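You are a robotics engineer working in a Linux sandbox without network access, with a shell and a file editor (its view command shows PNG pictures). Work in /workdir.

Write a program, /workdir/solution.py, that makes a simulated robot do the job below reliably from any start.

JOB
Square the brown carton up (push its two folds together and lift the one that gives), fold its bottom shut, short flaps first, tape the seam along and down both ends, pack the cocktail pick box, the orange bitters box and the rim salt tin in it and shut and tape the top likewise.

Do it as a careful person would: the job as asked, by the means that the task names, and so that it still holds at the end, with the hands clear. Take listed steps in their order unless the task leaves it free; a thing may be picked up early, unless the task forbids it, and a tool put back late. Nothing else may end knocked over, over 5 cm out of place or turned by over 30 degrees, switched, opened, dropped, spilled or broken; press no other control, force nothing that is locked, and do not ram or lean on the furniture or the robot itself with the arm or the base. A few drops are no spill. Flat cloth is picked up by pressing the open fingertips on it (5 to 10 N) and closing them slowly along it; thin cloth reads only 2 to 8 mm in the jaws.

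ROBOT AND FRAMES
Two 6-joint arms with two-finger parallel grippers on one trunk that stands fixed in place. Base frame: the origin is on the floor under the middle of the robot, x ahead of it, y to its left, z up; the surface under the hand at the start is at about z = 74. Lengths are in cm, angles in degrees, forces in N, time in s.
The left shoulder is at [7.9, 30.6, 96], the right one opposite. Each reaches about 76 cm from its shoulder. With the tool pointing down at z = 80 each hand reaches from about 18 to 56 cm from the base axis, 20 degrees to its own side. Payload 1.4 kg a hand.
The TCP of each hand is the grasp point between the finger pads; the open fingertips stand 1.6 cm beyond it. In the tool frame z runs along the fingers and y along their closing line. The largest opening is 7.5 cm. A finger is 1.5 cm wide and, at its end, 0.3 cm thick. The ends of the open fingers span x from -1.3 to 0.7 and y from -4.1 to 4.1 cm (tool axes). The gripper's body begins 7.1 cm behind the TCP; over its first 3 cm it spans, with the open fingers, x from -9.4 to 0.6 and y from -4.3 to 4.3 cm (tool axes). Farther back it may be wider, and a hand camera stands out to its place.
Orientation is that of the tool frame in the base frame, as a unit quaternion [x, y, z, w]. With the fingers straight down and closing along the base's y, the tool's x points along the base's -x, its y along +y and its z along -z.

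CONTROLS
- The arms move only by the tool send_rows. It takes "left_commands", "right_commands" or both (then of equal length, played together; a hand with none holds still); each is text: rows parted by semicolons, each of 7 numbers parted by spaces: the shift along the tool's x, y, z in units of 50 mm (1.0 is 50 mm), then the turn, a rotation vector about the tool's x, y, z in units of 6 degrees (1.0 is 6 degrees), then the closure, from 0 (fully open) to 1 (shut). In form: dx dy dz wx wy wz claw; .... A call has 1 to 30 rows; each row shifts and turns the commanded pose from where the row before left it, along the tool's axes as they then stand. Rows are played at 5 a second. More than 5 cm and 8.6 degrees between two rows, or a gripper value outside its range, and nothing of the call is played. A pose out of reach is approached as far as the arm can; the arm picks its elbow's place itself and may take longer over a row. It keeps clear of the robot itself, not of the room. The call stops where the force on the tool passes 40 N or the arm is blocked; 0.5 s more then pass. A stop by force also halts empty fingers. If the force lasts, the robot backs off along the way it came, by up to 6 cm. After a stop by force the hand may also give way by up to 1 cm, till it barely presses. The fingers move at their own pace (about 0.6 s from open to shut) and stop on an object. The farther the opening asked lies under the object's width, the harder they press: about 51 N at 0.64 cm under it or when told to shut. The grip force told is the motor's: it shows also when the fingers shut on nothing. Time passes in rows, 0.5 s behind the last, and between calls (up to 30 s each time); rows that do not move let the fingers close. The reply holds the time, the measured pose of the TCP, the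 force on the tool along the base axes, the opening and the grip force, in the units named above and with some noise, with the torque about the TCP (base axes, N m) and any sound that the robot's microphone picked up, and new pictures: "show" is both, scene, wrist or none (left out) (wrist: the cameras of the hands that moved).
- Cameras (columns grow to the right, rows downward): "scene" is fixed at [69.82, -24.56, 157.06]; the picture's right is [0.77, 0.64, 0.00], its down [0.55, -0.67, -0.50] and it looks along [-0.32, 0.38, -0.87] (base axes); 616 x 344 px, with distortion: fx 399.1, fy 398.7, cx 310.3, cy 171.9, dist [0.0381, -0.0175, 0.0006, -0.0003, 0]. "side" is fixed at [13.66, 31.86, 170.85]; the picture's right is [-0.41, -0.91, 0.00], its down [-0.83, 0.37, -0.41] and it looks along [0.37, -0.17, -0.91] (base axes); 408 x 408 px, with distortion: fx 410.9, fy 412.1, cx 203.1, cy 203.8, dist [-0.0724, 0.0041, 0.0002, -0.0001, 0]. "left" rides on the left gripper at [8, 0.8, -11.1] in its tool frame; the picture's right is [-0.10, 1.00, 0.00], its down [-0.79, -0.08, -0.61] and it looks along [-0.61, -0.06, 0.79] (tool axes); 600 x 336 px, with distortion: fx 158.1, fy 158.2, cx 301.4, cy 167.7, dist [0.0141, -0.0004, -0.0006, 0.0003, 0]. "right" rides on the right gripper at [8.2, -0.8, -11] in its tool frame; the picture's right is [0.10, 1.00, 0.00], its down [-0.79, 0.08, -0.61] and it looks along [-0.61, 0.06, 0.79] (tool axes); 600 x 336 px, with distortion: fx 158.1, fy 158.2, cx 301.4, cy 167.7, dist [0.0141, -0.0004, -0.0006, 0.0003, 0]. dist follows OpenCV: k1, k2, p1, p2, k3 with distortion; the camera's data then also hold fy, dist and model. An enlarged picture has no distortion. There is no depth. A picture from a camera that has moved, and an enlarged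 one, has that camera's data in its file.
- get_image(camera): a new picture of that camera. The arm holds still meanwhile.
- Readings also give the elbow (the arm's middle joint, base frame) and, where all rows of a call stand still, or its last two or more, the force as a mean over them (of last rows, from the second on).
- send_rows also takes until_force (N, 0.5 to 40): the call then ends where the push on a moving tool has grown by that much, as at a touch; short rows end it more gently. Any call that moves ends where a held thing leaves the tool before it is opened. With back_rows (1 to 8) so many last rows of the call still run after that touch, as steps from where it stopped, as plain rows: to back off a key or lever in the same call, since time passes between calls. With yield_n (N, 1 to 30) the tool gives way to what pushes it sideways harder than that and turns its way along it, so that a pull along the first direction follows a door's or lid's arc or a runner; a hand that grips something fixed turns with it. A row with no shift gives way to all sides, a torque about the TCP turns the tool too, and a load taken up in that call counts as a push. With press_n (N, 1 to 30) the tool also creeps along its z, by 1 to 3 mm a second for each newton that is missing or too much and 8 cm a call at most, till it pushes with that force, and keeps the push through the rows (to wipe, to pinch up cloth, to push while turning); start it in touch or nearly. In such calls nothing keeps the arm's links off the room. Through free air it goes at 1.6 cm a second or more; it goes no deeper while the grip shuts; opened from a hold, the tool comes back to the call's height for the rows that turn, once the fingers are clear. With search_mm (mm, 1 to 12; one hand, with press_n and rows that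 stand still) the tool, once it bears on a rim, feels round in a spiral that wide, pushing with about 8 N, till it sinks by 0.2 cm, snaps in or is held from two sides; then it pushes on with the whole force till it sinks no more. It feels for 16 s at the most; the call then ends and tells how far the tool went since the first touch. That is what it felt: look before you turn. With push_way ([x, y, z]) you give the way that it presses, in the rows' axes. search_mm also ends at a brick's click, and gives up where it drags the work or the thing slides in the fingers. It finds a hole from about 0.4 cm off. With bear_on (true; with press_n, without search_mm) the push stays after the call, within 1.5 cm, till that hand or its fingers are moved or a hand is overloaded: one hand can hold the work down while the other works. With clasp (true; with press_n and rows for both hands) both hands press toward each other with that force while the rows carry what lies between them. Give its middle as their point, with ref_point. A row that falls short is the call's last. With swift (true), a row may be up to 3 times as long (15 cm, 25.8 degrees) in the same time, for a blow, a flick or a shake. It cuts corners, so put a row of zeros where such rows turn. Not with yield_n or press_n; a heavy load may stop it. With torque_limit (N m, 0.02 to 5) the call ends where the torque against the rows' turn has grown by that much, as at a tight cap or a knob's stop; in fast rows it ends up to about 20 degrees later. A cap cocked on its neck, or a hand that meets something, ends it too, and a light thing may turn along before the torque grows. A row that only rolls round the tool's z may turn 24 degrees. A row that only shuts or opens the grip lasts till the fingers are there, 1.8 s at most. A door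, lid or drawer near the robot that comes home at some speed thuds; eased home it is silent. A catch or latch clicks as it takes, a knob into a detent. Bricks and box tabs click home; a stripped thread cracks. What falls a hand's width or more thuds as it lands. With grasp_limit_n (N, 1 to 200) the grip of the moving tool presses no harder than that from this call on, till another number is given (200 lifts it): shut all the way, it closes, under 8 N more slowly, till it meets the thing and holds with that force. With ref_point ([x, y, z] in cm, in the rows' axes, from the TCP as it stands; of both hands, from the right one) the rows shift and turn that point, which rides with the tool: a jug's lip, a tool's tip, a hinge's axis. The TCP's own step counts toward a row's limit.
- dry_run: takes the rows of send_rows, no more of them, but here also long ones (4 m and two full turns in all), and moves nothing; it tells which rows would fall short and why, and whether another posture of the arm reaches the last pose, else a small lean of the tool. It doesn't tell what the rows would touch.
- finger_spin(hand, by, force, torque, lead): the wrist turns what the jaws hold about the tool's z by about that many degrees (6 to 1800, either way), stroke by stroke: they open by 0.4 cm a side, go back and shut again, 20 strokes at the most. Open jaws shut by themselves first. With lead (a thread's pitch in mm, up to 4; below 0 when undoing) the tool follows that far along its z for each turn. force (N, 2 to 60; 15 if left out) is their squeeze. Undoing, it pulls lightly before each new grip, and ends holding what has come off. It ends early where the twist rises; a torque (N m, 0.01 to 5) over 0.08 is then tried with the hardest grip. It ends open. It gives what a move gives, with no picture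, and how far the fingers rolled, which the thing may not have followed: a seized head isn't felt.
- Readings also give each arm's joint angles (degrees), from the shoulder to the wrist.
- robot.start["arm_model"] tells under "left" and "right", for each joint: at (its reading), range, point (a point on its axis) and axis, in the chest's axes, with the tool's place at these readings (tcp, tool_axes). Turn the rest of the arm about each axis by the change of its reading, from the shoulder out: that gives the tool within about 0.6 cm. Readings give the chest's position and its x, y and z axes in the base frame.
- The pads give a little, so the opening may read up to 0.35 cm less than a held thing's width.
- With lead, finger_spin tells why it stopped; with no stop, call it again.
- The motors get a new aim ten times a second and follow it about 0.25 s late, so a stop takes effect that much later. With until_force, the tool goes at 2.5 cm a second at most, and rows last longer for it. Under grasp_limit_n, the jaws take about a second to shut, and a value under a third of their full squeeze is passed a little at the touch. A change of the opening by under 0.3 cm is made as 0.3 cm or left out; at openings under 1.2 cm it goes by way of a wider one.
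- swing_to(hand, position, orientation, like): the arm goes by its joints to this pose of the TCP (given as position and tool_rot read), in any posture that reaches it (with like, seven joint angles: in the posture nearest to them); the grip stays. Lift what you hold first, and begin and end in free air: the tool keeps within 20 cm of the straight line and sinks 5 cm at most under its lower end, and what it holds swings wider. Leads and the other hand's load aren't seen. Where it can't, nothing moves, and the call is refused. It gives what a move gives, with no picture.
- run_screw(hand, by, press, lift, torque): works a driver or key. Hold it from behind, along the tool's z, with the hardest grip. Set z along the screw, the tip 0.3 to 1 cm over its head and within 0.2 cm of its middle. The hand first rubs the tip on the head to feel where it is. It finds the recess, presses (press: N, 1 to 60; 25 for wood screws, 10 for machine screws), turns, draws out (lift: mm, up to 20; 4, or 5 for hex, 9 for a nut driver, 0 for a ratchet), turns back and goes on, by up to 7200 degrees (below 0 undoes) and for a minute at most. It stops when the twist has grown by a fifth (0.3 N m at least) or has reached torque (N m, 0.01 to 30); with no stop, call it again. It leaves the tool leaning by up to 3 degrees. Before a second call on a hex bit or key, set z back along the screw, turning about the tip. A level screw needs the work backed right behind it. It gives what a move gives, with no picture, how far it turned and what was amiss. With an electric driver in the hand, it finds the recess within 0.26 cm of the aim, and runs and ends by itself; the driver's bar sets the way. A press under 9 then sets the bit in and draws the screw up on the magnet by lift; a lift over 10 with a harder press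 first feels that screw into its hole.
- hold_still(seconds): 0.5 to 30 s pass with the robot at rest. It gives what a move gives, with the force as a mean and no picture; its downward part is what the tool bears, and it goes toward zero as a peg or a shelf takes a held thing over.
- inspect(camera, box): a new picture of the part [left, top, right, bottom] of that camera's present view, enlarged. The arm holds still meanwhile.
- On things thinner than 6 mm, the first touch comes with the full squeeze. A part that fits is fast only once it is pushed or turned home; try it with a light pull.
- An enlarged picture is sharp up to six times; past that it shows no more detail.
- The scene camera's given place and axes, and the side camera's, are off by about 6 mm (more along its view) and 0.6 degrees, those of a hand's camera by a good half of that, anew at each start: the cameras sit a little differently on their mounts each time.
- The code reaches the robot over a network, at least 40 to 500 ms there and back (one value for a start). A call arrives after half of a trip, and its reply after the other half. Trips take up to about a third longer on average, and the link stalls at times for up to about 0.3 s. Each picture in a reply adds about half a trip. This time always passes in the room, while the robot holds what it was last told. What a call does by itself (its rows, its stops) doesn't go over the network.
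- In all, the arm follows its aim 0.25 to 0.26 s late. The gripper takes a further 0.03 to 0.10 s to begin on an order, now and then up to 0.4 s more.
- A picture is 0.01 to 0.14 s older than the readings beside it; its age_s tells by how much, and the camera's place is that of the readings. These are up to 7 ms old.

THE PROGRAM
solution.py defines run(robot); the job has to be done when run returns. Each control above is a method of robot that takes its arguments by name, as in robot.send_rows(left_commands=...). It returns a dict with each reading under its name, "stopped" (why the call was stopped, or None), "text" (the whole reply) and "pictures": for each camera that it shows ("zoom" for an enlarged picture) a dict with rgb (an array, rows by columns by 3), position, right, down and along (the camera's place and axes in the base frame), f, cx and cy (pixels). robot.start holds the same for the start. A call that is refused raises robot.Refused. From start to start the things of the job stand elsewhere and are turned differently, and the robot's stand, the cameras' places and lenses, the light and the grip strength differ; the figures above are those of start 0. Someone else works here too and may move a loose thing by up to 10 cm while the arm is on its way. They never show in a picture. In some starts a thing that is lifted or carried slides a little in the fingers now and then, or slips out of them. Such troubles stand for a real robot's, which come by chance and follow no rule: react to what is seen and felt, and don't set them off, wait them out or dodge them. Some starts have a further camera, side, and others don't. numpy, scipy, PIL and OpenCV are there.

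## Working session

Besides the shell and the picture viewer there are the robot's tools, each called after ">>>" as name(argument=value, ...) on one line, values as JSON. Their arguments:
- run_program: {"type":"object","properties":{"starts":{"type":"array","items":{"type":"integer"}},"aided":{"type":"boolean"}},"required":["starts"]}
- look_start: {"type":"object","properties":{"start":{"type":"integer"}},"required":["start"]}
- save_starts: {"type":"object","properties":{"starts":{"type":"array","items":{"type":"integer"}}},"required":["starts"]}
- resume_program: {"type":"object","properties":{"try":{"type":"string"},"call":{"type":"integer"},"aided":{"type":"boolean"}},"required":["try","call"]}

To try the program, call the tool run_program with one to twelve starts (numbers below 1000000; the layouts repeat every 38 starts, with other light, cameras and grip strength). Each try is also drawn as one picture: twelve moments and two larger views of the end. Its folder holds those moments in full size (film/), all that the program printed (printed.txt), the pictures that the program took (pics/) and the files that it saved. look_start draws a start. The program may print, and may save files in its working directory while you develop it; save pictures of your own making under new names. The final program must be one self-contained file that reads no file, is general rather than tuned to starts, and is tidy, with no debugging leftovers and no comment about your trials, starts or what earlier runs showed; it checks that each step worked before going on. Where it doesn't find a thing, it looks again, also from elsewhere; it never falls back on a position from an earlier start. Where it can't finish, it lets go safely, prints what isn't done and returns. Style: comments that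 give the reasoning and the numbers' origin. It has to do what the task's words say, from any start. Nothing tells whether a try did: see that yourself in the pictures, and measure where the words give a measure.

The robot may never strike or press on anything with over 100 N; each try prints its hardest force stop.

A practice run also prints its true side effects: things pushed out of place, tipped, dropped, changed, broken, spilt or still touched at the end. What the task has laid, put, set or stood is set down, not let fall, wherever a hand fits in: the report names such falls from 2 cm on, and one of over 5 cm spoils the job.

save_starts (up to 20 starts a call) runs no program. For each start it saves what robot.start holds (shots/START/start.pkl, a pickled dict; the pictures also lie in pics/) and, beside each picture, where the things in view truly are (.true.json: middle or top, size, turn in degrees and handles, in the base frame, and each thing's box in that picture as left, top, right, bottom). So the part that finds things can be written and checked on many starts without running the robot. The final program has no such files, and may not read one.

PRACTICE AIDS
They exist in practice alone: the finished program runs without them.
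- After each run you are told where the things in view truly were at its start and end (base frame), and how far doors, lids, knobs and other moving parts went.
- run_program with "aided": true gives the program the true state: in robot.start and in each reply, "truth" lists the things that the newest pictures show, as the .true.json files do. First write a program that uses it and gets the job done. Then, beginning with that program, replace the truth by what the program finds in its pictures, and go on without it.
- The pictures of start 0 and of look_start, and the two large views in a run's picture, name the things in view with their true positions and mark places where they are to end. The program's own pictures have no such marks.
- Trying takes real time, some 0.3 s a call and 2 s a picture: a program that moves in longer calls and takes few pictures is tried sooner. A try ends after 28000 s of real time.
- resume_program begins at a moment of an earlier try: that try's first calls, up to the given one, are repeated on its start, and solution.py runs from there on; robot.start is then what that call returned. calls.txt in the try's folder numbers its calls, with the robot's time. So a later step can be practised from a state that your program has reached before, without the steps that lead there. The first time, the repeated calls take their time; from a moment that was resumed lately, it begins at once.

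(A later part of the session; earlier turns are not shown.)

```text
truly, at the start (base frame, cm): brown carton middle [36.4, 1.4, 74.2], turned -86.0 degrees; cocktail pick box middle [50.9, 31.5, 76.0], turned 161.0 degrees; brown carton inside top [32.0, 1.0, 81.8], turned -86.0 degrees; orange bitters box middle [48.0, 23.0, 76.9], turned 161.0 degrees; rim salt tin middle [54.0, 40.3, 76.8], turned 161.0 degrees; brown carton front bottom flap middle [27.5, 0.7, 74.2], turned to 0.0 degrees (shut 90.0, open 0.0); brown carton left bottom flap middle [27.7, 3.8, 74.8], turned to 0.0 degrees (shut 90.0, open 0.0); brown carton back bottom flap middle [28.6, -14.2, 75.1], turned to 0.0 degrees (shut 90.0, open 0.0); brown carton left wall middle [36.2, 4.4, 74.8], turned to 2.0 degrees (shut 90.0, open 0.0); brown carton back wall middle [37.5, -13.6, 75.1], turned to 178.0 degrees (shut 90.0, open 0.0); brown carton front top flap middle [45.3, 2.0, 74.2], turned to 0.0 degrees (shut 90.0, open 0.0); brown carton left top flap middle [44.7, 5.0, 74.8], turned to 0.0 degrees (shut 90.0, open 0.0); brown carton back top flap middle [46.3, -13.0, 75.1], turned to 0.0 degrees (shut 90.0, open 0.0); gift board middle [51.1, 32.0, 74.4], turned 161.0 degrees; red tape gun middle [38.9, -42.4, 77.8], turned -1.0 degrees; tape gun board middle [39.3, -42.7, 74.4], turned -91.0 degrees
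truly, at the end (base frame, cm): brown carton middle [50.9, -1.3, 79.2], turned -85.0 degrees; brown carton back top flap middle [39.4, -3.0, 84.3], turned to 90.3 degrees (shut 90.0, open 0.0); brown carton right top flap middle [43.7, -9.1, 83.9], turned to 90.0 degrees (shut 90.0, open 0.0); brown carton back wall middle [35.6, -3.3, 79.2], turned to 92.5 degrees (shut 90.0, open 0.0); brown carton right wall middle [44.2, -12.9, 79.2], turned to 87.5 degrees (shut 90.0, open 0.0); brown carton front top flap middle [47.1, -1.6, 84.3], turned to 90.3 degrees (shut 90.0, open 0.0); brown carton left top flap middle [42.8, 4.6, 83.9], turned to 90.0 degrees (shut 90.0, open 0.0); gift board middle [51.1, 32.0, 74.4], turned 161.0 degrees; brown carton left wall middle [42.3, 8.4, 79.2], turned to 87.5 degrees (shut 90.0, open 0.0); red tape gun middle [38.8, -42.4, 77.8], turned 0.0 degrees; tape gun board middle [39.3, -42.7, 74.4], turned -91.0 degrees
truly, parts that move: brown carton front bottom flap turns from 90 (shut) to 0 (open) degrees: 0 at the start, -8.1 to 90.4 on the way, 90 at the end; brown carton left bottom flap turns from 90 (shut) to 0 (open) degrees: 0 at the start, -0.2 to 153.9 on the way, 89.7 at the end; brown carton back bottom flap turns from 90 (shut) to 0 (open) degrees: 0 at the start, 0 to 90.4 on the way, 90 at the end; brown carton left wall turns from 90 (shut) to 0 (open) degrees: 2 at the start, 2 to 135 on the way, 87.5 at the end; brown carton back wall turns from 90 (shut) to 0 (open) degrees: 178 at the start, 45 to 178 on the way, 92.5 at the end; brown carton front top flap turns from 90 (shut) to 0 (open) degrees: 0 at the start, -0.1 to 90.4 on the way, 90.3 at the end; brown carton left top flap turns from 90 (shut) to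 0 (open) degrees: 0 at the start, -0.2 to 118.7 on the way, 90 at the end; brown carton back top flap turns from 90 (shut) to 0 (open) degrees: 0 at the start, -3.3 to 90.3 on the way, 90.3 at the end

start 43: the program ran to its end; ended at 1469 s after 696 calls; force stops 0; side effects: none; picture: runs/080_start43/film.png
truly, at the start (base frame, cm): brown carton middle [35.7, 10.9, 74.2], turned -84.0 degrees; cocktail pick box middle [45.3, 38.0, 76.0], turned -115.0 degrees; brown carton inside top [31.3, 10.4, 81.8], turned -84.0 degrees; orange bitters box middle [53.4, 34.1, 76.9], turned -115.0 degrees; rim salt tin middle [36.9, 42.0, 76.8], turned -115.0 degrees; brown carton back bottom flap middle [28.5, -5.0, 75.1], turned to 0.0 degrees (shut 90.0, open 0.0); brown carton front bottom flap middle [26.9, 9.9, 74.2], turned to 0.1 degrees (shut 90.0, open 0.0); brown carton left bottom flap middle [26.9, 13.0, 74.8], turned to 0.0 degrees (shut 90.0, open 0.0); brown carton back wall middle [37.4, -4.0, 75.1], turned to 178.0 degrees (shut 90.0, open 0.0); brown carton right bottom flap middle [29.3, -7.9, 74.4], turned to -0.0 degrees (shut 90.0, open 0.0); brown carton left wall middle [35.4, 13.9, 74.8], turned to 2.0 degrees (shut 90.0, open 0.0); brown carton right wall middle [37.7, -7.0, 74.4], turned to 2.0 degrees (shut 90.0, open 0.0); brown carton back top flap middle [46.2, -3.0, 75.1], turned to 0.0 degrees (shut 90.0, open 0.0); brown carton front top flap middle [44.5, 11.9, 74.2], turned to 0.1 degrees (shut 90.0, open 0.0); brown carton left top flap middle [43.8, 14.8, 74.8], turned to 0.0 degrees (shut 90.0, open 0.0); brown carton right top flap middle [46.1, -6.1, 74.4], turned to -0.0 degrees (shut 90.0, open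 0.0)
truly, at the end (base frame, cm): brown carton middle [52.4, 9.0, 79.2], turned -43.0 degrees; brown carton left top flap middle [42.5, 7.9, 83.9], turned to 90.0 degrees (shut 90.0, open 0.0); brown carton left wall middle [39.6, 10.4, 79.2], turned to 87.6 degrees (shut 90.0, open 0.0); brown carton back top flap middle [45.0, 0.1, 84.3], turned to 90.4 degrees (shut 90.0, open 0.0); red tape gun middle [37.8, -26.6, 77.8], turned 11.0 degrees; brown carton back wall middle [42.4, -2.7, 79.2], turned to 92.4 degrees (shut 90.0, open 0.0); brown carton front top flap middle [49.8, 6.2, 84.3], turned to 90.3 degrees (shut 90.0, open 0.0); tape gun board middle [38.5, -27.0, 74.4], turned -80.0 degrees; brown carton right top flap middle [52.4, -1.6, 83.9], turned to 90.1 degrees (shut 90.0, open 0.0); brown carton right wall middle [55.3, -4.1, 79.2], turned to 87.6 degrees (shut 90.0, open 0.0); gift board middle [44.8, 38.2, 74.4], turned -115.0 degrees
truly, parts that move: brown carton back bottom flap turns from 90 (shut) to 0 (open) degrees: 0 at the start, 0 to 90.4 on the way, 90 at the end; brown carton front bottom flap turns from 90 (shut) to 0 (open) degrees: 0.1 at the start, 0.1 to 90.5 on the way, 90 at the end; brown carton left bottom flap turns from 90 (shut) to 0 (open) degrees: 0 at the start, 0 to 152.5 on the way, 89.7 at the end; brown carton back wall turns from 90 (shut) to 0 (open) degrees: 178 at the start, 45 to 178 on the way, 92.4 at the end; brown carton right bottom flap turns from 90 (shut) to 0 (open) degrees: -0 at the start, -0 to 154.4 on the way, 89.7 at the end; brown carton left wall turns from 90 (shut) to 0 (open) degrees: 2 at the start, 2 to 135 on the way, 87.6 at the end; brown carton right wall turns from 90 (shut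) to 0 (open) degrees: 2 at the start, 2 to 135 on the way, 87.6 at the end; brown carton back top flap turns from 90 (shut) to 0 (open) degrees: 0 at the start, -5 to 90.4 on the way, 90.4 at the end

start 44: the program ran to its end; ended at 1252 s after 617 calls; force stops 0; side effects: none; picture: runs/080_start44/film.png
truly, at the start (base frame, cm): brown carton middle [32.6, 0.3, 74.2], turned -90.0 degrees; cocktail pick box middle [31.0, 28.9, 76.0], turned 42.0 degrees; brown carton inside top [28.1, 0.4, 81.8], turned -90.0 degrees; orange bitters box middle [25.0, 35.6, 76.9], turned 42.0 degrees; rim salt tin middle [37.3, 22.0, 76.8], turned 42.0 degrees; brown carton left bottom flap middle [24.1, 3.4, 74.8], turned to 0.0 degrees (shut 90.0, open 0.0); brown carton left wall middle [32.6, 3.3, 74.8], turned to 2.0 degrees (shut 90.0, open 0.0); brown carton front bottom flap middle [23.7, 0.4, 74.2], turned to 0.0 degrees (shut 90.0, open 0.0); brown carton left top flap middle [41.1, 3.3, 74.8], turned to 0.0 degrees (shut 90.0, open 0.0); brown carton back bottom flap middle [23.6, -14.6, 75.1], turned to 0.0 degrees (shut 90.0, open 0.0); brown carton back wall middle [32.4, -14.7, 75.1], turned to 178.0 degrees (shut 90.0, open 0.0); brown carton front top flap middle [41.4, 0.3, 74.2], turned to 0.0 degrees (shut 90.0, open 0.0); brown carton right bottom flap middle [23.9, -17.6, 74.4], turned to -0.0 degrees (shut 90.0, open 0.0); brown carton right wall middle [32.4, -17.7, 74.4], turned to 2.0 degrees (shut 90.0, open 0.0); gift board middle [31.4, 28.5, 74.4], turned 42.0 degrees; brown carton back top flap middle [41.3, -14.7, 75.1], turned to 0.0 degrees (shut 90.0, open 0.0)
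truly, at the end (base frame, cm): brown carton middle [45.7, -3.1, 79.2], turned -64.0 degrees; brown carton back top flap middle [35.6, -8.8, 84.3], turned to 90.3 degrees (shut 90.0, open 0.0); brown carton right top flap middle [41.9, -13.0, 83.9], turned to 90.0 degrees (shut 90.0, open 0.0); brown carton back wall middle [32.2, -10.4, 79.2], turned to 92.5 degrees (shut 90.0, open 0.0); brown carton left top flap middle [36.1, -0.6, 83.9], turned to 90.0 degrees (shut 90.0, open 0.0); brown carton front top flap middle [42.3, -4.8, 84.3], turned to 90.3 degrees (shut 90.0, open 0.0); brown carton left wall middle [34.3, 2.8, 79.2], turned to 87.5 degrees (shut 90.0, open 0.0); brown carton right wall middle [43.7, -16.4, 79.2], turned to 87.5 degrees (shut 90.0, open 0.0); gift board middle [31.3, 28.5, 74.4], turned 42.0 degrees; red tape gun middle [33.0, -46.6, 77.8], turned 1.0 degrees; tape gun board middle [32.6, -46.8, 74.4], turned -89.0 degrees
truly, parts that move: brown carton left bottom flap turns from 90 (shut) to 0 (open) degrees: 0 at the start, 0 to 152.9 on the way, 89.7 at the end; brown carton left wall turns from 90 (shut) to 0 (open) degrees: 2 at the start, 2 to 135 on the way, 87.5 at the end; brown carton front bottom flap turns from 90 (shut) to 0 (open) degrees: 0 at the start, 0 to 90.4 on the way, 90 at the end; brown carton left top flap turns from 90 (shut) to 0 (open) degrees: 0 at the start, 0 to 119 on the way, 90 at the end; brown carton back bottom flap turns from 90 (shut) to 0 (open) degrees: 0 at the start, 0 to 90.4 on the way, 90 at the end; brown carton back wall turns from 90 (shut) to 0 (open) degrees: 178 at the start, 45 to 178 on the way, 92.5 at the end; brown carton front top flap turns from 90 (shut) to 0 (open)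 degrees: 0 at the start, 0 to 90.4 on the way, 90.3 at the end; brown carton right bottom flap turns from 90 (shut) to 0 (open) degrees: -0 at the start, -0 to 152.8 on the way, 89.7 at the end

start 45: the program ran to its end; ended at 2304 s after 1003 calls; force stops 1, the hardest at 45 N; side effects: none; picture: runs/080_start45/film.png
truly, at the start (base frame, cm): brown carton middle [41.3, 7.4, 74.2], turned -50.0 degrees; cocktail pick box middle [38.1, 35.5, 76.0], turned 94.0 degrees; brown carton inside top [37.8, 4.5, 81.8], turned -50.0 degrees; orange bitters box middle [29.1, 35.0, 76.9], turned 94.0 degrees; rim salt tin middle [47.4, 36.1, 76.8], turned 94.0 degrees; brown carton left bottom flap middle [32.8, 4.2, 74.8], turned to 0.0 degrees (shut 90.0, open 0.0); brown carton front bottom flap middle [34.5, 1.7, 74.2], turned to 0.0 degrees (shut 90.0, open 0.0); brown carton left wall middle [39.3, 9.7, 74.8], turned to 2.0 degrees (shut 90.0, open 0.0); gift board middle [38.6, 35.6, 74.4], turned 94.0 degrees; brown carton back bottom flap middle [44.1, -9.8, 75.1], turned to 0.0 degrees (shut 90.0, open 0.0); brown carton back wall middle [50.9, -4.1, 75.1], turned to 178.0 degrees (shut 90.0, open 0.0); brown carton left top flap middle [45.9, 15.1, 74.8], turned to 0.0 degrees (shut 90.0, open 0.0); brown carton front top flap middle [48.1, 13.1, 74.2], turned to 0.0 degrees (shut 90.0, open 0.0); brown carton back top flap middle [57.7, 1.5, 75.1], turned to 0.0 degrees (shut 90.0, open 0.0); red tape gun middle [43.4, -33.6, 77.8], turned 2.0 degrees; tape gun board middle [43.9, -33.9, 74.4], turned -88.0 degrees
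truly, at the end (base frame, cm): brown carton middle [41.7, 16.3, 86.6], turned 171.0 degrees; cocktail pick box middle [38.1, 35.5, 76.0], turned 94.0 degrees; brown carton inside top [40.5, 8.7, 91.1], turned 171.0 degrees; orange bitters box middle [29.1, 35.0, 76.9], turned 94.0 degrees; rim salt tin middle [47.4, 36.1, 76.8], turned 94.0 degrees; brown carton right bottom flap middle [33.4, 9.6, 91.2], turned to 91.8 degrees (shut 90.0, open 0.0); brown carton right wall middle [29.6, 10.4, 86.6], turned to 87.4 degrees (shut 90.0, open 0.0); brown carton front bottom flap middle [41.1, 12.5, 91.7], turned to 90.4 degrees (shut 90.0, open 0.0); brown carton back bottom flap middle [39.3, 5.0, 91.7], turned to 90.0 degrees (shut 90.0, open 0.0); brown carton left bottom flap middle [47.0, 7.9, 91.2], turned to 91.7 degrees (shut 90.0, open 0.0); brown carton back wall middle [38.7, 1.2, 86.6], turned to 92.6 degrees (shut 90.0, open 0.0); brown carton right top flap middle [29.6, 10.4, 78.2], turned to -0.0 degrees (shut 90.0, open 0.0); brown carton front top flap middle [41.7, 16.4, 77.8], turned to -1.1 degrees (shut 90.0, open 0.0); brown carton left wall middle [50.7, 7.1, 86.6], turned to 87.4 degrees (shut 90.0, open 0.0); brown carton back top flap middle [38.7, 1.3, 77.8], turned to 1.8 degrees (shut 90.0, open 0.0); gift board middle [38.6, 35.6, 74.4], turned 94.0 degrees
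truly, parts that move: brown carton left bottom flap turns from 90 (shut) to 0 (open) degrees: 0 at the start, -2.1 to 152.5 on the way, 91.7 at the end; brown carton front bottom flap turns from 90 (shut) to 0 (open) degrees: 0 at the start, -32.2 to 90.4 on the way, 90.4 at the end; brown carton left wall turns from 90 (shut) to 0 (open) degrees: 2 at the start, 2 to 135 on the way, 87.4 at the end; brown carton back bottom flap turns from 90 (shut) to 0 (open) degrees: 0 at the start, -3.3 to 90.4 on the way, 90 at the end; brown carton back wall turns from 90 (shut) to 0 (open) degrees: 178 at the start, 45 to 178 on the way, 92.6 at the end; brown carton left top flap turns from 90 (shut) to 0 (open) degrees: 0 at the start, 0 to 1.4 on the way, 0.5 at the end; brown carton front top flap turns from 90 (shut) to 0 (open) degrees: 0 at the start, -1.1 to 8.5 on the way, -1.1 at the end; brown carton back top flap turns from 90 (shut) to 0 (open) degrees: 0 at the start, 0 to 5 on the way, 1.8 at the end

start 46: the program ran to its end; ended at 1407 s after 682 calls; force stops 1, the hardest at 48 N; side effects: none; picture: runs/080_start46/film.png
truly, at the start (base frame, cm): brown carton middle [42.3, 2.7, 74.2], turned -69.0 degrees; cocktail pick box middle [49.1, 42.5, 76.0], turned 60.0 degrees; brown carton inside top [38.2, 1.1, 81.8], turned -69.0 degrees; orange bitters box middle [41.2, 47.0, 76.9], turned 60.0 degrees; rim salt tin middle [57.1, 37.9, 76.8], turned 60.0 degrees; brown carton left bottom flap middle [33.3, 2.5, 74.8], turned to 0.0 degrees (shut 90.0, open 0.0); brown carton front bottom flap middle [34.0, -0.4, 74.2], turned to 0.0 degrees (shut 90.0, open 0.0); brown carton left wall middle [41.3, 5.5, 74.8], turned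 to 2.0 degrees (shut 90.0, open 0.0); brown carton back bottom flap middle [39.3, -14.5, 75.1], turned to 0.0 degrees (shut 90.0, open 0.0); brown carton right bottom flap middle [40.7, -17.2, 74.4], turned to -0.0 degrees (shut 90.0, open 0.0); brown carton back wall middle [47.6, -11.4, 75.1], turned to 178.0 degrees (shut 90.0, open 0.0); brown carton left top flap middle [49.2, 8.5, 74.8], turned to 0.0 degrees (shut 90.0, open 0.0); brown carton right wall middle [48.7, -14.2, 74.4], turned to 2.0 degrees (shut 90.0, open 0.0); brown carton front top flap middle [50.7, 5.8, 74.2], turned to 0.0 degrees (shut 90.0, open 0.0); brown carton back top flap middle [55.9, -8.2, 75.1], turned to 0.0 degrees (shut 90.0, open 0.0); gift board middle [49.5, 42.3, 74.4], turned 60.0 degrees
truly, at the end (base frame, cm): brown carton middle [47.6, 12.1, 79.2], turned -25.0 degrees; brown carton left top flap middle [37.9, 8.1, 83.9], turned to 90.0 degrees (shut 90.0, open 0.0); brown carton left wall middle [34.5, 9.8, 79.2], turned to 91.9 degrees (shut 90.0, open 0.0); brown carton front top flap middle [46.0, 8.7, 84.3], turned to 90.3 degrees (shut 90.0, open 0.0); brown carton back top flap middle [42.3, 1.9, 84.3], turned to 90.2 degrees (shut 90.0, open 0.0); brown carton back wall middle [40.7, -1.6, 79.2], turned to 88.1 degrees (shut 90.0, open 0.0); brown carton right top flap middle [50.4, 2.5, 83.9], turned to 90.0 degrees (shut 90.0, open 0.0); red tape gun middle [40.8, -34.3, 77.8], turned 4.0 degrees; tape gun board middle [41.3, -34.5, 74.4], turned -86.0 degrees; brown carton right wall middle [53.8, 0.7, 79.2], turned to 91.9 degrees (shut 90.0, open 0.0); gift board middle [49.5, 42.3, 74.4], turned 60.0 degrees
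truly, parts that move: brown carton left bottom flap turns from 90 (shut) to 0 (open) degrees: 0 at the start, 0 to 150.8 on the way, 89.7 at the end; brown carton front bottom flap turns from 90 (shut) to 0 (open) degrees: 0 at the start, -14.7 to 90.4 on the way, 90 at the end; brown carton left wall turns from 90 (shut) to 0 (open) degrees: 2 at the start, 2 to 135 on the way, 91.9 at the end; brown carton back bottom flap turns from 90 (shut) to 0 (open) degrees: 0 at the start, -1.4 to 90.4 on the way, 90 at the end; brown carton right bottom flap turns from 90 (shut) to 0 (open) degrees: -0 at the start, -0 to 151.5 on the way, 89.7 at the end; brown carton back wall turns from 90 (shut) to 0 (open) degrees: 178 at the start, 45 to 178 on the way, 88.1 at the end; brown carton left top flap turns from 90 (shut) to 0 (open) degrees: 0 at the start, 0 to 121.4 on the way, 90 at the end; brown carton right wall turns from 90 (shut) to 0 (open) degrees: 2 at the start, 2 to 135 on the way, 91.9 at the end

start 48: the program ran to its end; ended at 1322 s after 714 calls; force stops 0; side effects: none; picture: runs/080_start48/film.png
truly, at the start (base frame, cm): cocktail pick box middle [44.0, 32.0, 76.0], turned 76.0 degrees; brown carton inside top [32.3, 6.0, 81.8], turned -87.0 degrees; orange bitters box middle [35.3, 34.3, 76.9], turned 76.0 degrees; rim salt tin middle [53.0, 29.7, 76.8], turned 76.0 degrees; brown carton back bottom flap middle [28.6, -9.2, 75.1], turned to 0.0 degrees (shut 90.0, open 0.0); brown carton front bottom flap middle [27.8, 5.8, 74.2], turned to 0.0 degrees (shut 90.0, open 0.0); brown carton left bottom flap middle [28.1, 8.8, 74.8], turned to 0.0 degrees (shut 90.0, open 0.0); brown carton right bottom flap middle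 [29.2, -12.2, 74.4], turned to -0.0 degrees (shut 90.0, open 0.0); brown carton back wall middle [37.5, -8.7, 75.1], turned to 178.0 degrees (shut 90.0, open 0.0); brown carton left wall middle [36.6, 9.2, 74.8], turned to 2.0 degrees (shut 90.0, open 0.0); brown carton right wall middle [37.7, -11.8, 74.4], turned to 2.0 degrees (shut 90.0, open 0.0); brown carton back top flap middle [46.4, -8.3, 75.1], turned to 0.0 degrees (shut 90.0, open 0.0); brown carton front top flap middle [45.6, 6.7, 74.2], turned to 0.0 degrees (shut 90.0, open 0.0); brown carton left top flap middle [45.0, 9.7, 74.8], turned to 0.0 degrees (shut 90.0, open 0.0); gift board middle [44.5, 31.9, 74.4], turned 76.0 degrees; brown carton right top flap middle [46.2, -11.3, 74.4], turned to -0.0 degrees (shut 90.0, open 0.0)
truly, at the end (base frame, cm): brown carton middle [40.0, -3.6, 79.2], turned 136.0 degrees; brown carton right top flap middle [40.5, 6.4, 83.9], turned to 90.1 degrees (shut 90.0, open 0.0); brown carton right wall middle [37.9, 9.2, 79.2], turned to 92.1 degrees (shut 90.0, open 0.0); brown carton front top flap middle [42.6, -0.9, 84.3], turned to 90.4 degrees (shut 90.0, open 0.0); brown carton back top flap middle [48.4, 4.3, 84.3], turned to 90.3 degrees (shut 90.0, open 0.0); brown carton left top flap middle [50.6, -3.0, 83.9], turned to 90.5 degrees (shut 90.0, open 0.0); red tape gun middle [42.3, -27.9, 77.8], turned 0.0 degrees; brown carton back wall middle [51.1, 7.0, 79.2], turned to 87.9 degrees (shut 90.0, open 0.0); tape gun board middle [42.6, -28.3, 74.4], turned -91.0 degrees; gift board middle [44.5, 31.9, 74.4], turned 76.0 degrees; brown carton left wall middle [53.2, -5.7, 79.2], turned to 92.1 degrees (shut 90.0, open 0.0)
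truly, parts that move: brown carton back bottom flap turns from 90 (shut) to 0 (open) degrees: 0 at the start, 0 to 90.4 on the way, 90 at the end; brown carton front bottom flap turns from 90 (shut) to 0 (open) degrees: 0 at the start, -4 to 90.4 on the way, 90 at the end; brown carton left bottom flap turns from 90 (shut) to 0 (open) degrees: 0 at the start, 0 to 154.8 on the way, 89.7 at the end; brown carton right bottom flap turns from 90 (shut) to 0 (open) degrees: -0 at the start, -0 to 154.7 on the way, 89.7 at the end; brown carton back wall turns from 90 (shut) to 0 (open) degrees: 178 at the start, 45 to 178 on the way, 87.9 at the end; brown carton left wall turns from 90 (shut) to 0 (open) degrees: 2 at the start, 2 to 135 on the way, 92.1 at the end; brown carton right wall turns from 90 (shut) to 0 (open) degrees: 2 at the start, 2 to 135 on the way, 92.1 at the end; brown carton back top flap turns from 90 (shut) to 0 (open) degrees: 0 at the start, 0 to 90.3 on the way, 90.3 at the end

start 49: the program ran to its end; ended at 1630 s after 770 calls; force stops 1, the hardest at 52 N; side effects: none; picture: runs/080_start49/film.png
truly, at the start (base frame, cm): brown carton middle [34.8, 1.3, 74.2], turned -76.0 degrees; cocktail pick box middle [33.8, 33.5, 76.0], turned 176.0 degrees; brown carton inside top [30.5, 0.2, 81.8], turned -76.0 degrees; orange bitters box middle [33.1, 24.6, 76.9], turned 176.0 degrees; rim salt tin middle [34.4, 42.8, 76.8], turned 176.0 degrees; brown carton left bottom flap middle [25.8, 2.2, 74.8], turned to 0.0 degrees (shut 90.0, open 0.0); brown carton front bottom flap middle [26.2, -0.9, 74.2], turned to 0.0 degrees (shut 90.0, open 0.0); brown carton left wall middle [34.1, 4.2, 74.8], turned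 to 2.0 degrees (shut 90.0, open 0.0); gift board middle [33.8, 34.0, 74.4], turned 176.0 degrees; brown carton back bottom flap middle [29.8, -15.4, 75.1], turned to 0.0 degrees (shut 90.0, open 0.0); brown carton back wall middle [38.4, -13.2, 75.1], turned to 178.0 degrees (shut 90.0, open 0.0); brown carton right bottom flap middle [30.9, -18.2, 74.4], turned to -0.0 degrees (shut 90.0, open 0.0); brown carton left top flap middle [42.3, 6.3, 74.8], turned to 0.0 degrees (shut 90.0, open 0.0); brown carton front top flap middle [43.4, 3.5, 74.2], turned to 0.0 degrees (shut 90.0, open 0.0); brown carton right wall middle [39.2, -16.2, 74.4], turned to 2.0 degrees (shut 90.0, open 0.0); brown carton back top flap middle [47.1, -11.1, 75.1], turned to 0.0 degrees (shut 90.0, open 0.0)
truly, at the end (base frame, cm): brown carton middle [46.7, 9.7, 79.2], turned -31.0 degrees; brown carton left top flap middle [37.2, 6.6, 83.9], turned to 90.0 degrees (shut 90.0, open 0.0); brown carton left wall middle [33.9, 8.4, 79.2], turned to 87.6 degrees (shut 90.0, open 0.0); brown carton front top flap middle [44.8, 6.5, 84.3], turned to 90.3 degrees (shut 90.0, open 0.0); brown carton back top flap middle [41.4, -0.5, 84.3], turned to 90.2 degrees (shut 90.0, open 0.0); brown carton back wall middle [39.4, -3.8, 79.2], turned to 92.4 degrees (shut 90.0, open 0.0); brown carton right top flap middle [48.9, -0.6, 83.9], turned to 90.1 degrees (shut 90.0, open 0.0); gift board middle [33.8, 34.0, 74.4], turned 176.0 degrees; brown carton right wall middle [52.3, -2.5, 79.2], turned to 87.6 degrees (shut 90.0, open 0.0); red tape gun middle [38.9, -41.3, 77.8], turned 17.0 degrees; tape gun board middle [39.5, -41.4, 74.4], turned -72.0 degrees
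truly, parts that move: brown carton left bottom flap turns from 90 (shut) to 0 (open) degrees: 0 at the start, 0 to 151.9 on the way, 89.7 at the end; brown carton front bottom flap turns from 90 (shut) to 0 (open) degrees: 0 at the start, -18.6 to 90.4 on the way, 90 at the end; brown carton left wall turns from 90 (shut) to 0 (open) degrees: 2 at the start, 2 to 135 on the way, 87.6 at the end; brown carton back bottom flap turns from 90 (shut) to 0 (open) degrees: 0 at the start, -0.5 to 90.4 on the way, 90 at the end; brown carton back wall turns from 90 (shut) to 0 (open) degrees: 178 at the start, 45 to 178 on the way, 92.4 at the end; brown carton right bottom flap turns from 90 (shut) to 0 (open) degrees: -0 at the start, -0 to 153.7 on the way, 89.7 at the end; brown carton left top flap turns from 90 (shut) to 0 (open) degrees: 0 at the start, 0 to 117.7 on the way, 90 at the end; brown carton front top flap turns from 90 (shut) to 0 (open) degrees: 0 at the start, -1.3 to 90.4 on the way, 90.3 at the end

start 51: the program ran to its end; ended at 1043 s after 453 calls; force stops 1, the hardest at 40 N; side effects: none; picture: runs/080_start51/film.png
truly, at the start (base frame, cm): brown carton middle [34.8, -2.7, 74.2], turned -90.0 degrees; cocktail pick box middle [41.3, 26.2, 76.0], turned -94.0 degrees; brown carton inside top [30.3, -2.7, 81.8], turned -90.0 degrees; orange bitters box middle [50.3, 25.6, 76.9], turned -94.0 degrees; rim salt tin middle [32.0, 26.8, 76.8], turned -94.0 degrees; red tape gun middle [37.4, -43.9, 77.8], turned 0.0 degrees; brown carton right top flap middle [43.3, -20.7, 74.4], turned to -0.0 degrees (shut 90.0, open 0.0); brown carton right wall middle [34.8, -20.7, 74.4], turned to 2.0 degrees (shut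 90.0, open 0.0); gift board middle [40.8, 26.2, 74.4], turned -94.0 degrees; brown carton back top flap middle [43.7, -17.7, 75.1], turned to 0.0 degrees (shut 90.0, open 0.0); brown carton back wall middle [34.8, -17.7, 75.1], turned to 178.0 degrees (shut 90.0, open 0.0); tape gun board middle [37.8, -44.2, 74.4], turned -90.0 degrees; brown carton right bottom flap middle [26.3, -20.7, 74.4], turned to -0.0 degrees (shut 90.0, open 0.0); brown carton back bottom flap middle [25.9, -17.7, 75.1], turned to 0.0 degrees (shut 90.0, open 0.0); brown carton left bottom flap middle [26.3, 0.3, 74.8], turned to 0.0 degrees (shut 90.0, open 0.0); brown carton left wall middle [34.8, 0.3, 74.8], turned to 2.0 degrees (shut 90.0, open 0.0)
truly, at the end (base frame, cm): brown carton middle [44.7, -0.6, 79.2], turned -104.0 degrees; cocktail pick box middle [39.7, -3.0, 75.8], turned -102.0 degrees; brown carton inside top [37.2, 1.3, 74.8], turned -104.0 degrees; orange bitters box middle [42.3, 13.5, 76.0], turned -10.0 degrees; rim salt tin middle [32.0, 26.8, 76.8], turned -94.0 degrees; brown carton right top flap middle [34.6, -9.4, 87.7], turned to -0.0 degrees (shut 90.0, open 0.0); brown carton back top flap middle [29.7, 2.5, 88.1], turned to 0.5 degrees (shut 90.0, open 0.0); brown carton right wall middle [34.6, -9.4, 79.2], turned to 87.5 degrees (shut 90.0, open 0.0); brown carton front top flap middle [44.6, -0.6, 88.1], turned to 1.1 degrees (shut 90.0, open 0.0); brown carton back wall middle [29.6, 2.5, 79.2], turned to 92.5 degrees (shut 90.0, open 0.0); brown carton left top flap middle [39.7, 11.2, 87.7], turned to 1.4 degrees (shut 90.0, open 0.0); brown carton right bottom flap middle [35.4, -5.7, 74.6], turned to 90.0 degrees (shut 90.0, open 0.0); gift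 board middle [40.8, 26.2, 74.4], turned -94.0 degrees; brown carton back bottom flap middle [33.3, 1.6, 74.2], turned to 90.3 degrees (shut 90.0, open 0.0); brown carton front bottom flap middle [41.0, 0.3, 74.2], turned to 90.2 degrees (shut 90.0, open 0.0); brown carton left wall middle [39.7, 11.3, 79.2], turned to 87.5 degrees (shut 90.0, open 0.0)
truly, parts that move: brown carton right top flap turns from 90 (shut) to 0 (open) degrees: -0 at the start, -0 to -0 on the way, -0 at the end; brown carton right wall turns from 90 (shut) to 0 (open) degrees: 2 at the start, 2 to 135 on the way, 87.5 at the end; brown carton back top flap turns from 90 (shut) to 0 (open) degrees: 0 at the start, 0 to 3.8 on the way, 0.5 at the end; brown carton back wall turns from 90 (shut) to 0 (open) degrees: 178 at the start, 45 to 178 on the way, 92.5 at the end; brown carton right bottom flap turns from 90 (shut) to 0 (open) degrees: -0 at the start, -0 to 152.5 on the way, 90 at the end; brown carton back bottom flap turns from 90 (shut) to 0 (open) degrees: 0 at the start, 0 to 90.4 on the way, 90.3 at the end; brown carton left bottom flap turns from 90 (shut) to 0 (open) degrees: 0 at the start, 0 to 154 on the way, 90 at the end; brown carton left wall turns from 90 (shut) to 0 (open) degrees: 2 at the start, 2 to 135 on the way, 87.5 at the end

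start 52: the program ran to its end; ended at 1658 s after 731 calls; force stops 0; side effects: none; picture: runs/080_start52/film.png
truly, at the start (base frame, cm): brown carton middle [47.6, 17.8, 74.2], turned -76.0 degrees; cocktail pick box middle [52.9, 39.5, 76.0], turned 87.0 degrees; brown carton inside top [43.2, 16.7, 81.8], turned -76.0 degrees; orange bitters box middle [43.9, 39.9, 76.9], turned 87.0 degrees; rim salt tin middle [62.2, 39.1, 76.8], turned 87.0 degrees; brown carton back bottom flap middle [42.5, 1.1, 75.1], turned to 0.0 degrees (shut 90.0, open 0.0); brown carton right bottom flap middle [43.6, -1.7, 74.4], turned to -0.0 degrees (shut 90.0, open 0.0); brown carton front bottom flap middle [38.9, 15.7, 74.2], turned to 0.0 degrees (shut 90.0, open 0.0); brown carton left bottom flap middle [38.6, 18.7, 74.8], turned to 0.0 degrees (shut 90.0, open 0.0); gift board middle [53.4, 39.5, 74.4], turned 87.0 degrees; brown carton back wall middle [51.1, 3.2, 75.1], turned to 178.0 degrees (shut 90.0, open 0.0); brown carton right wall middle [51.8, 0.2, 74.4], turned to 2.0 degrees (shut 90.0, open 0.0); brown carton left wall middle [46.9, 20.7, 74.8], turned to 2.0 degrees (shut 90.0, open 0.0); brown carton left top flap middle [55.1, 22.7, 74.8], turned to 0.0 degrees (shut 90.0, open 0.0); brown carton back top flap middle [59.7, 5.3, 75.1], turned to 0.0 degrees (shut 90.0, open 0.0); brown carton right top flap middle [60.1, 2.3, 74.4], turned to -0.0 degrees (shut 90.0, open 0.0)
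truly, at the end (base frame, cm): brown carton middle [45.1, -0.1, 79.2], turned 137.0 degrees; brown carton right top flap middle [45.1, 10.5, 83.9], turned to 90.0 degrees (shut 90.0, open 0.0); brown carton right wall middle [42.3, 13.0, 79.2], turned to 87.7 degrees (shut 90.0, open 0.0); brown carton front top flap middle [47.7, 2.7, 84.3], turned to 90.2 degrees (shut 90.0, open 0.0); brown carton back top flap middle [52.5, 8.7, 84.3], turned to 90.3 degrees (shut 90.0, open 0.0); brown carton right bottom flap middle [45.1, 10.5, 74.5], turned to 89.7 degrees (shut 90.0, open 0.0); brown carton left top flap middle [55.0, 1.0, 83.9], turned to 90.0 degrees (shut 90.0, open 0.0); brown carton back wall middle [55.1, 11.5, 79.2], turned to 92.3 degrees (shut 90.0, open 0.0); red tape gun middle [55.9, -22.1, 77.8], turned -4.0 degrees; brown carton left wall middle [57.9, -1.5, 79.2], turned to 87.7 degrees (shut 90.0, open 0.0); tape gun board middle [55.8, -22.7, 74.4], turned -95.0 degrees
truly, parts that move: brown carton back bottom flap turns from 90 (shut) to 0 (open) degrees: 0 at the start, 0 to 90.4 on the way, 89.9 at the end; brown carton right bottom flap turns from 90 (shut) to 0 (open) degrees: -0 at the start, -0 to 153 on the way, 89.7 at the end; brown carton front bottom flap turns from 90 (shut) to 0 (open) degrees: 0 at the start, -0.1 to 90.4 on the way, 90 at the end; brown carton left bottom flap turns from 90 (shut) to 0 (open) degrees: 0 at the start, 0 to 152.7 on the way, 89.7 at the end; brown carton back wall turns from 90 (shut) to 0 (open) degrees: 178 at the start, 45 to 178 on the way, 92.3 at the end; brown carton right wall turns from 90 (shut) to 0 (open) degrees: 2 at the start, 2 to 135 on the way, 87.7 at the end; brown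 carton left wall turns from 90 (shut) to 0 (open) degrees: 2 at the start, 2 to 135 on the way, 87.7 at the end; brown carton left top flap turns from 90 (shut) to 0 (open) degrees: 0 at the start, 0 to 146 on the way, 90 at the end
```

```bash
cd /workdir/dev && cp -r ../src src_080 && ./S 080 200 4
```

```text
080_start38: s0@0 s1@65 s2@98 s3@220 s4@306 s5@335 s6@376 s7@400 s8@425 s9@527 s10@642  1617s cpu 88
574 [True, True, False, True] |C 53.3 13.6 79.2 y -37.0 t 90 W 88 b - - - - t 90 90 90 90
660 DONE 1642s
080_start39: s0@0 s1@65 s2@97 s3@233 s4@388 s5@417 s6@460 s7@484 s8@509 s9@624 s10@700  1670s cpu 101
292 [False, True] [-1.   0.5  0.4]
327 [False, True] [-1.1  0.5  0.6]
718 DONE 1695s
080_start40: s0@0 s1@65 s2@98 s3@262 s4@348 s5@392 s6@453 s7@476 s8@501 s9@604 s10@670  1473s cpu 88
131 BLOCKED stopped in row 2 (left hand): the force on the tool passed its limit at 53 N (the readings are from after the stop); the commanded pose is now the measured one |C 28.5 0.5 86.6 y -56.0 t 9
688 DONE 1495s
080_start42: s0@0 s1@62 s2@94 s3@233 s4@317 s5@347 s6@406 s7@429 s8@455 s9@556 s10@636  1561s cpu 104
654 DONE 1583s
080_start43: s0@0 s1@65 s2@116 s3@249 s4@351 s5@394 s6@436 s7@466 s8@493 s9@594 s10@672  1566s cpu 98
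690 DONE 1592s
080_start44: s0@0 s1@65 s2@97 s3@219 s4@304 s5@334 s6@375 s7@399 s8@426 s9@525 s10@593  1406s cpu 110
611 DONE 1425s
080_start45: s0@0 s1@65 s2@100 s3@284  559s cpu 48
156 BLOCKED stopped in row 2 (left hand): the force on the tool passed its limit at 45 N (the readings are from after the stop); the commanded pose is now the measured one |C 35.2 5.3 86.6 y -36.0 t 9
393 [True, True, True, False] |C 42.1 16.1 86.6 y 170.0 t 90 W 87 b 92 92 90 90 t 1 - - 4
443 [True, True, True, False] |C y None t None W 88 b 92 - 90 90 t 0 - - 4
493 [True, True, True, False] |C y None t None W 88 b 92 - 90 90 t 0 - - 4
080_start46: s0@0 s1@65 s2@98 s3@243 s4@331 s5@362 s6@406 s7@431 s8@464 s9@587 s10@658  1494s cpu 83
131 BLOCKED stopped in row 2 (left hand): the force on the tool passed its limit at 48 N (the readings are from after the stop); the commanded pose is now the measured one |C 34.4 -2.3 86.6 y -49.0 t 
676 DONE 1516s
080_start48: s0@0 s1@63 s2@156 s3@289 s4@378 s5@422 s6@466 s7@489 s8@520 s9@624 s10@691  1457s cpu 91
709 DONE 1477s
080_start49: s0@0 s1@63 s2@95 s3@240 s4@322 s5@351 s6@394 s7@418 s8@443 s9@545 s10@747  1918s cpu 106
128 BLOCKED stopped in row 2 (left hand): the force on the tool passed its limit at 52 N (the readings are from after the stop); the commanded pose is now the measured one |C 26.5 -2.3 86.6 y -57.0 t 
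582 [False, True] [-1.   0.3 -0. ]
694 MISHAP Trouble('the tape does not stick') tape_seam:2328
765 DONE 1942s
080_start51: s0@0 s1@67 s2@121 s3@258 s4@345 s5@375 s6@416  1084s cpu 89
80 BLOCKED stopped in row 17 (left hand): the force on the tool passed its limit at 40 N (the readings are from after the stop); the commanded pose is now the measured one |C 34.7 -2.0 74.2 y -90.0 t 
429 MISHAP Blocked('stopped in row 28 (left hand): the held thing left the tool; the commanded pose is now the measured one') drive:807 < move:788 < go:1012 < lower_in:2401 < put_in:2421
440 fetch orange bitters box -1 0.20 False
440 MISHAP Trouble('the hands cannot get at the orange bitters box') reach_for:2038 < lower_in:2398 < put_in:2421
080_start52: s0@0 s1@63 s2@117 s3@268 s4@355 s5@398 s6@453 s7@478 s8@528 s9@627 s10@707  1726s cpu 90
725 DONE 1755s
```

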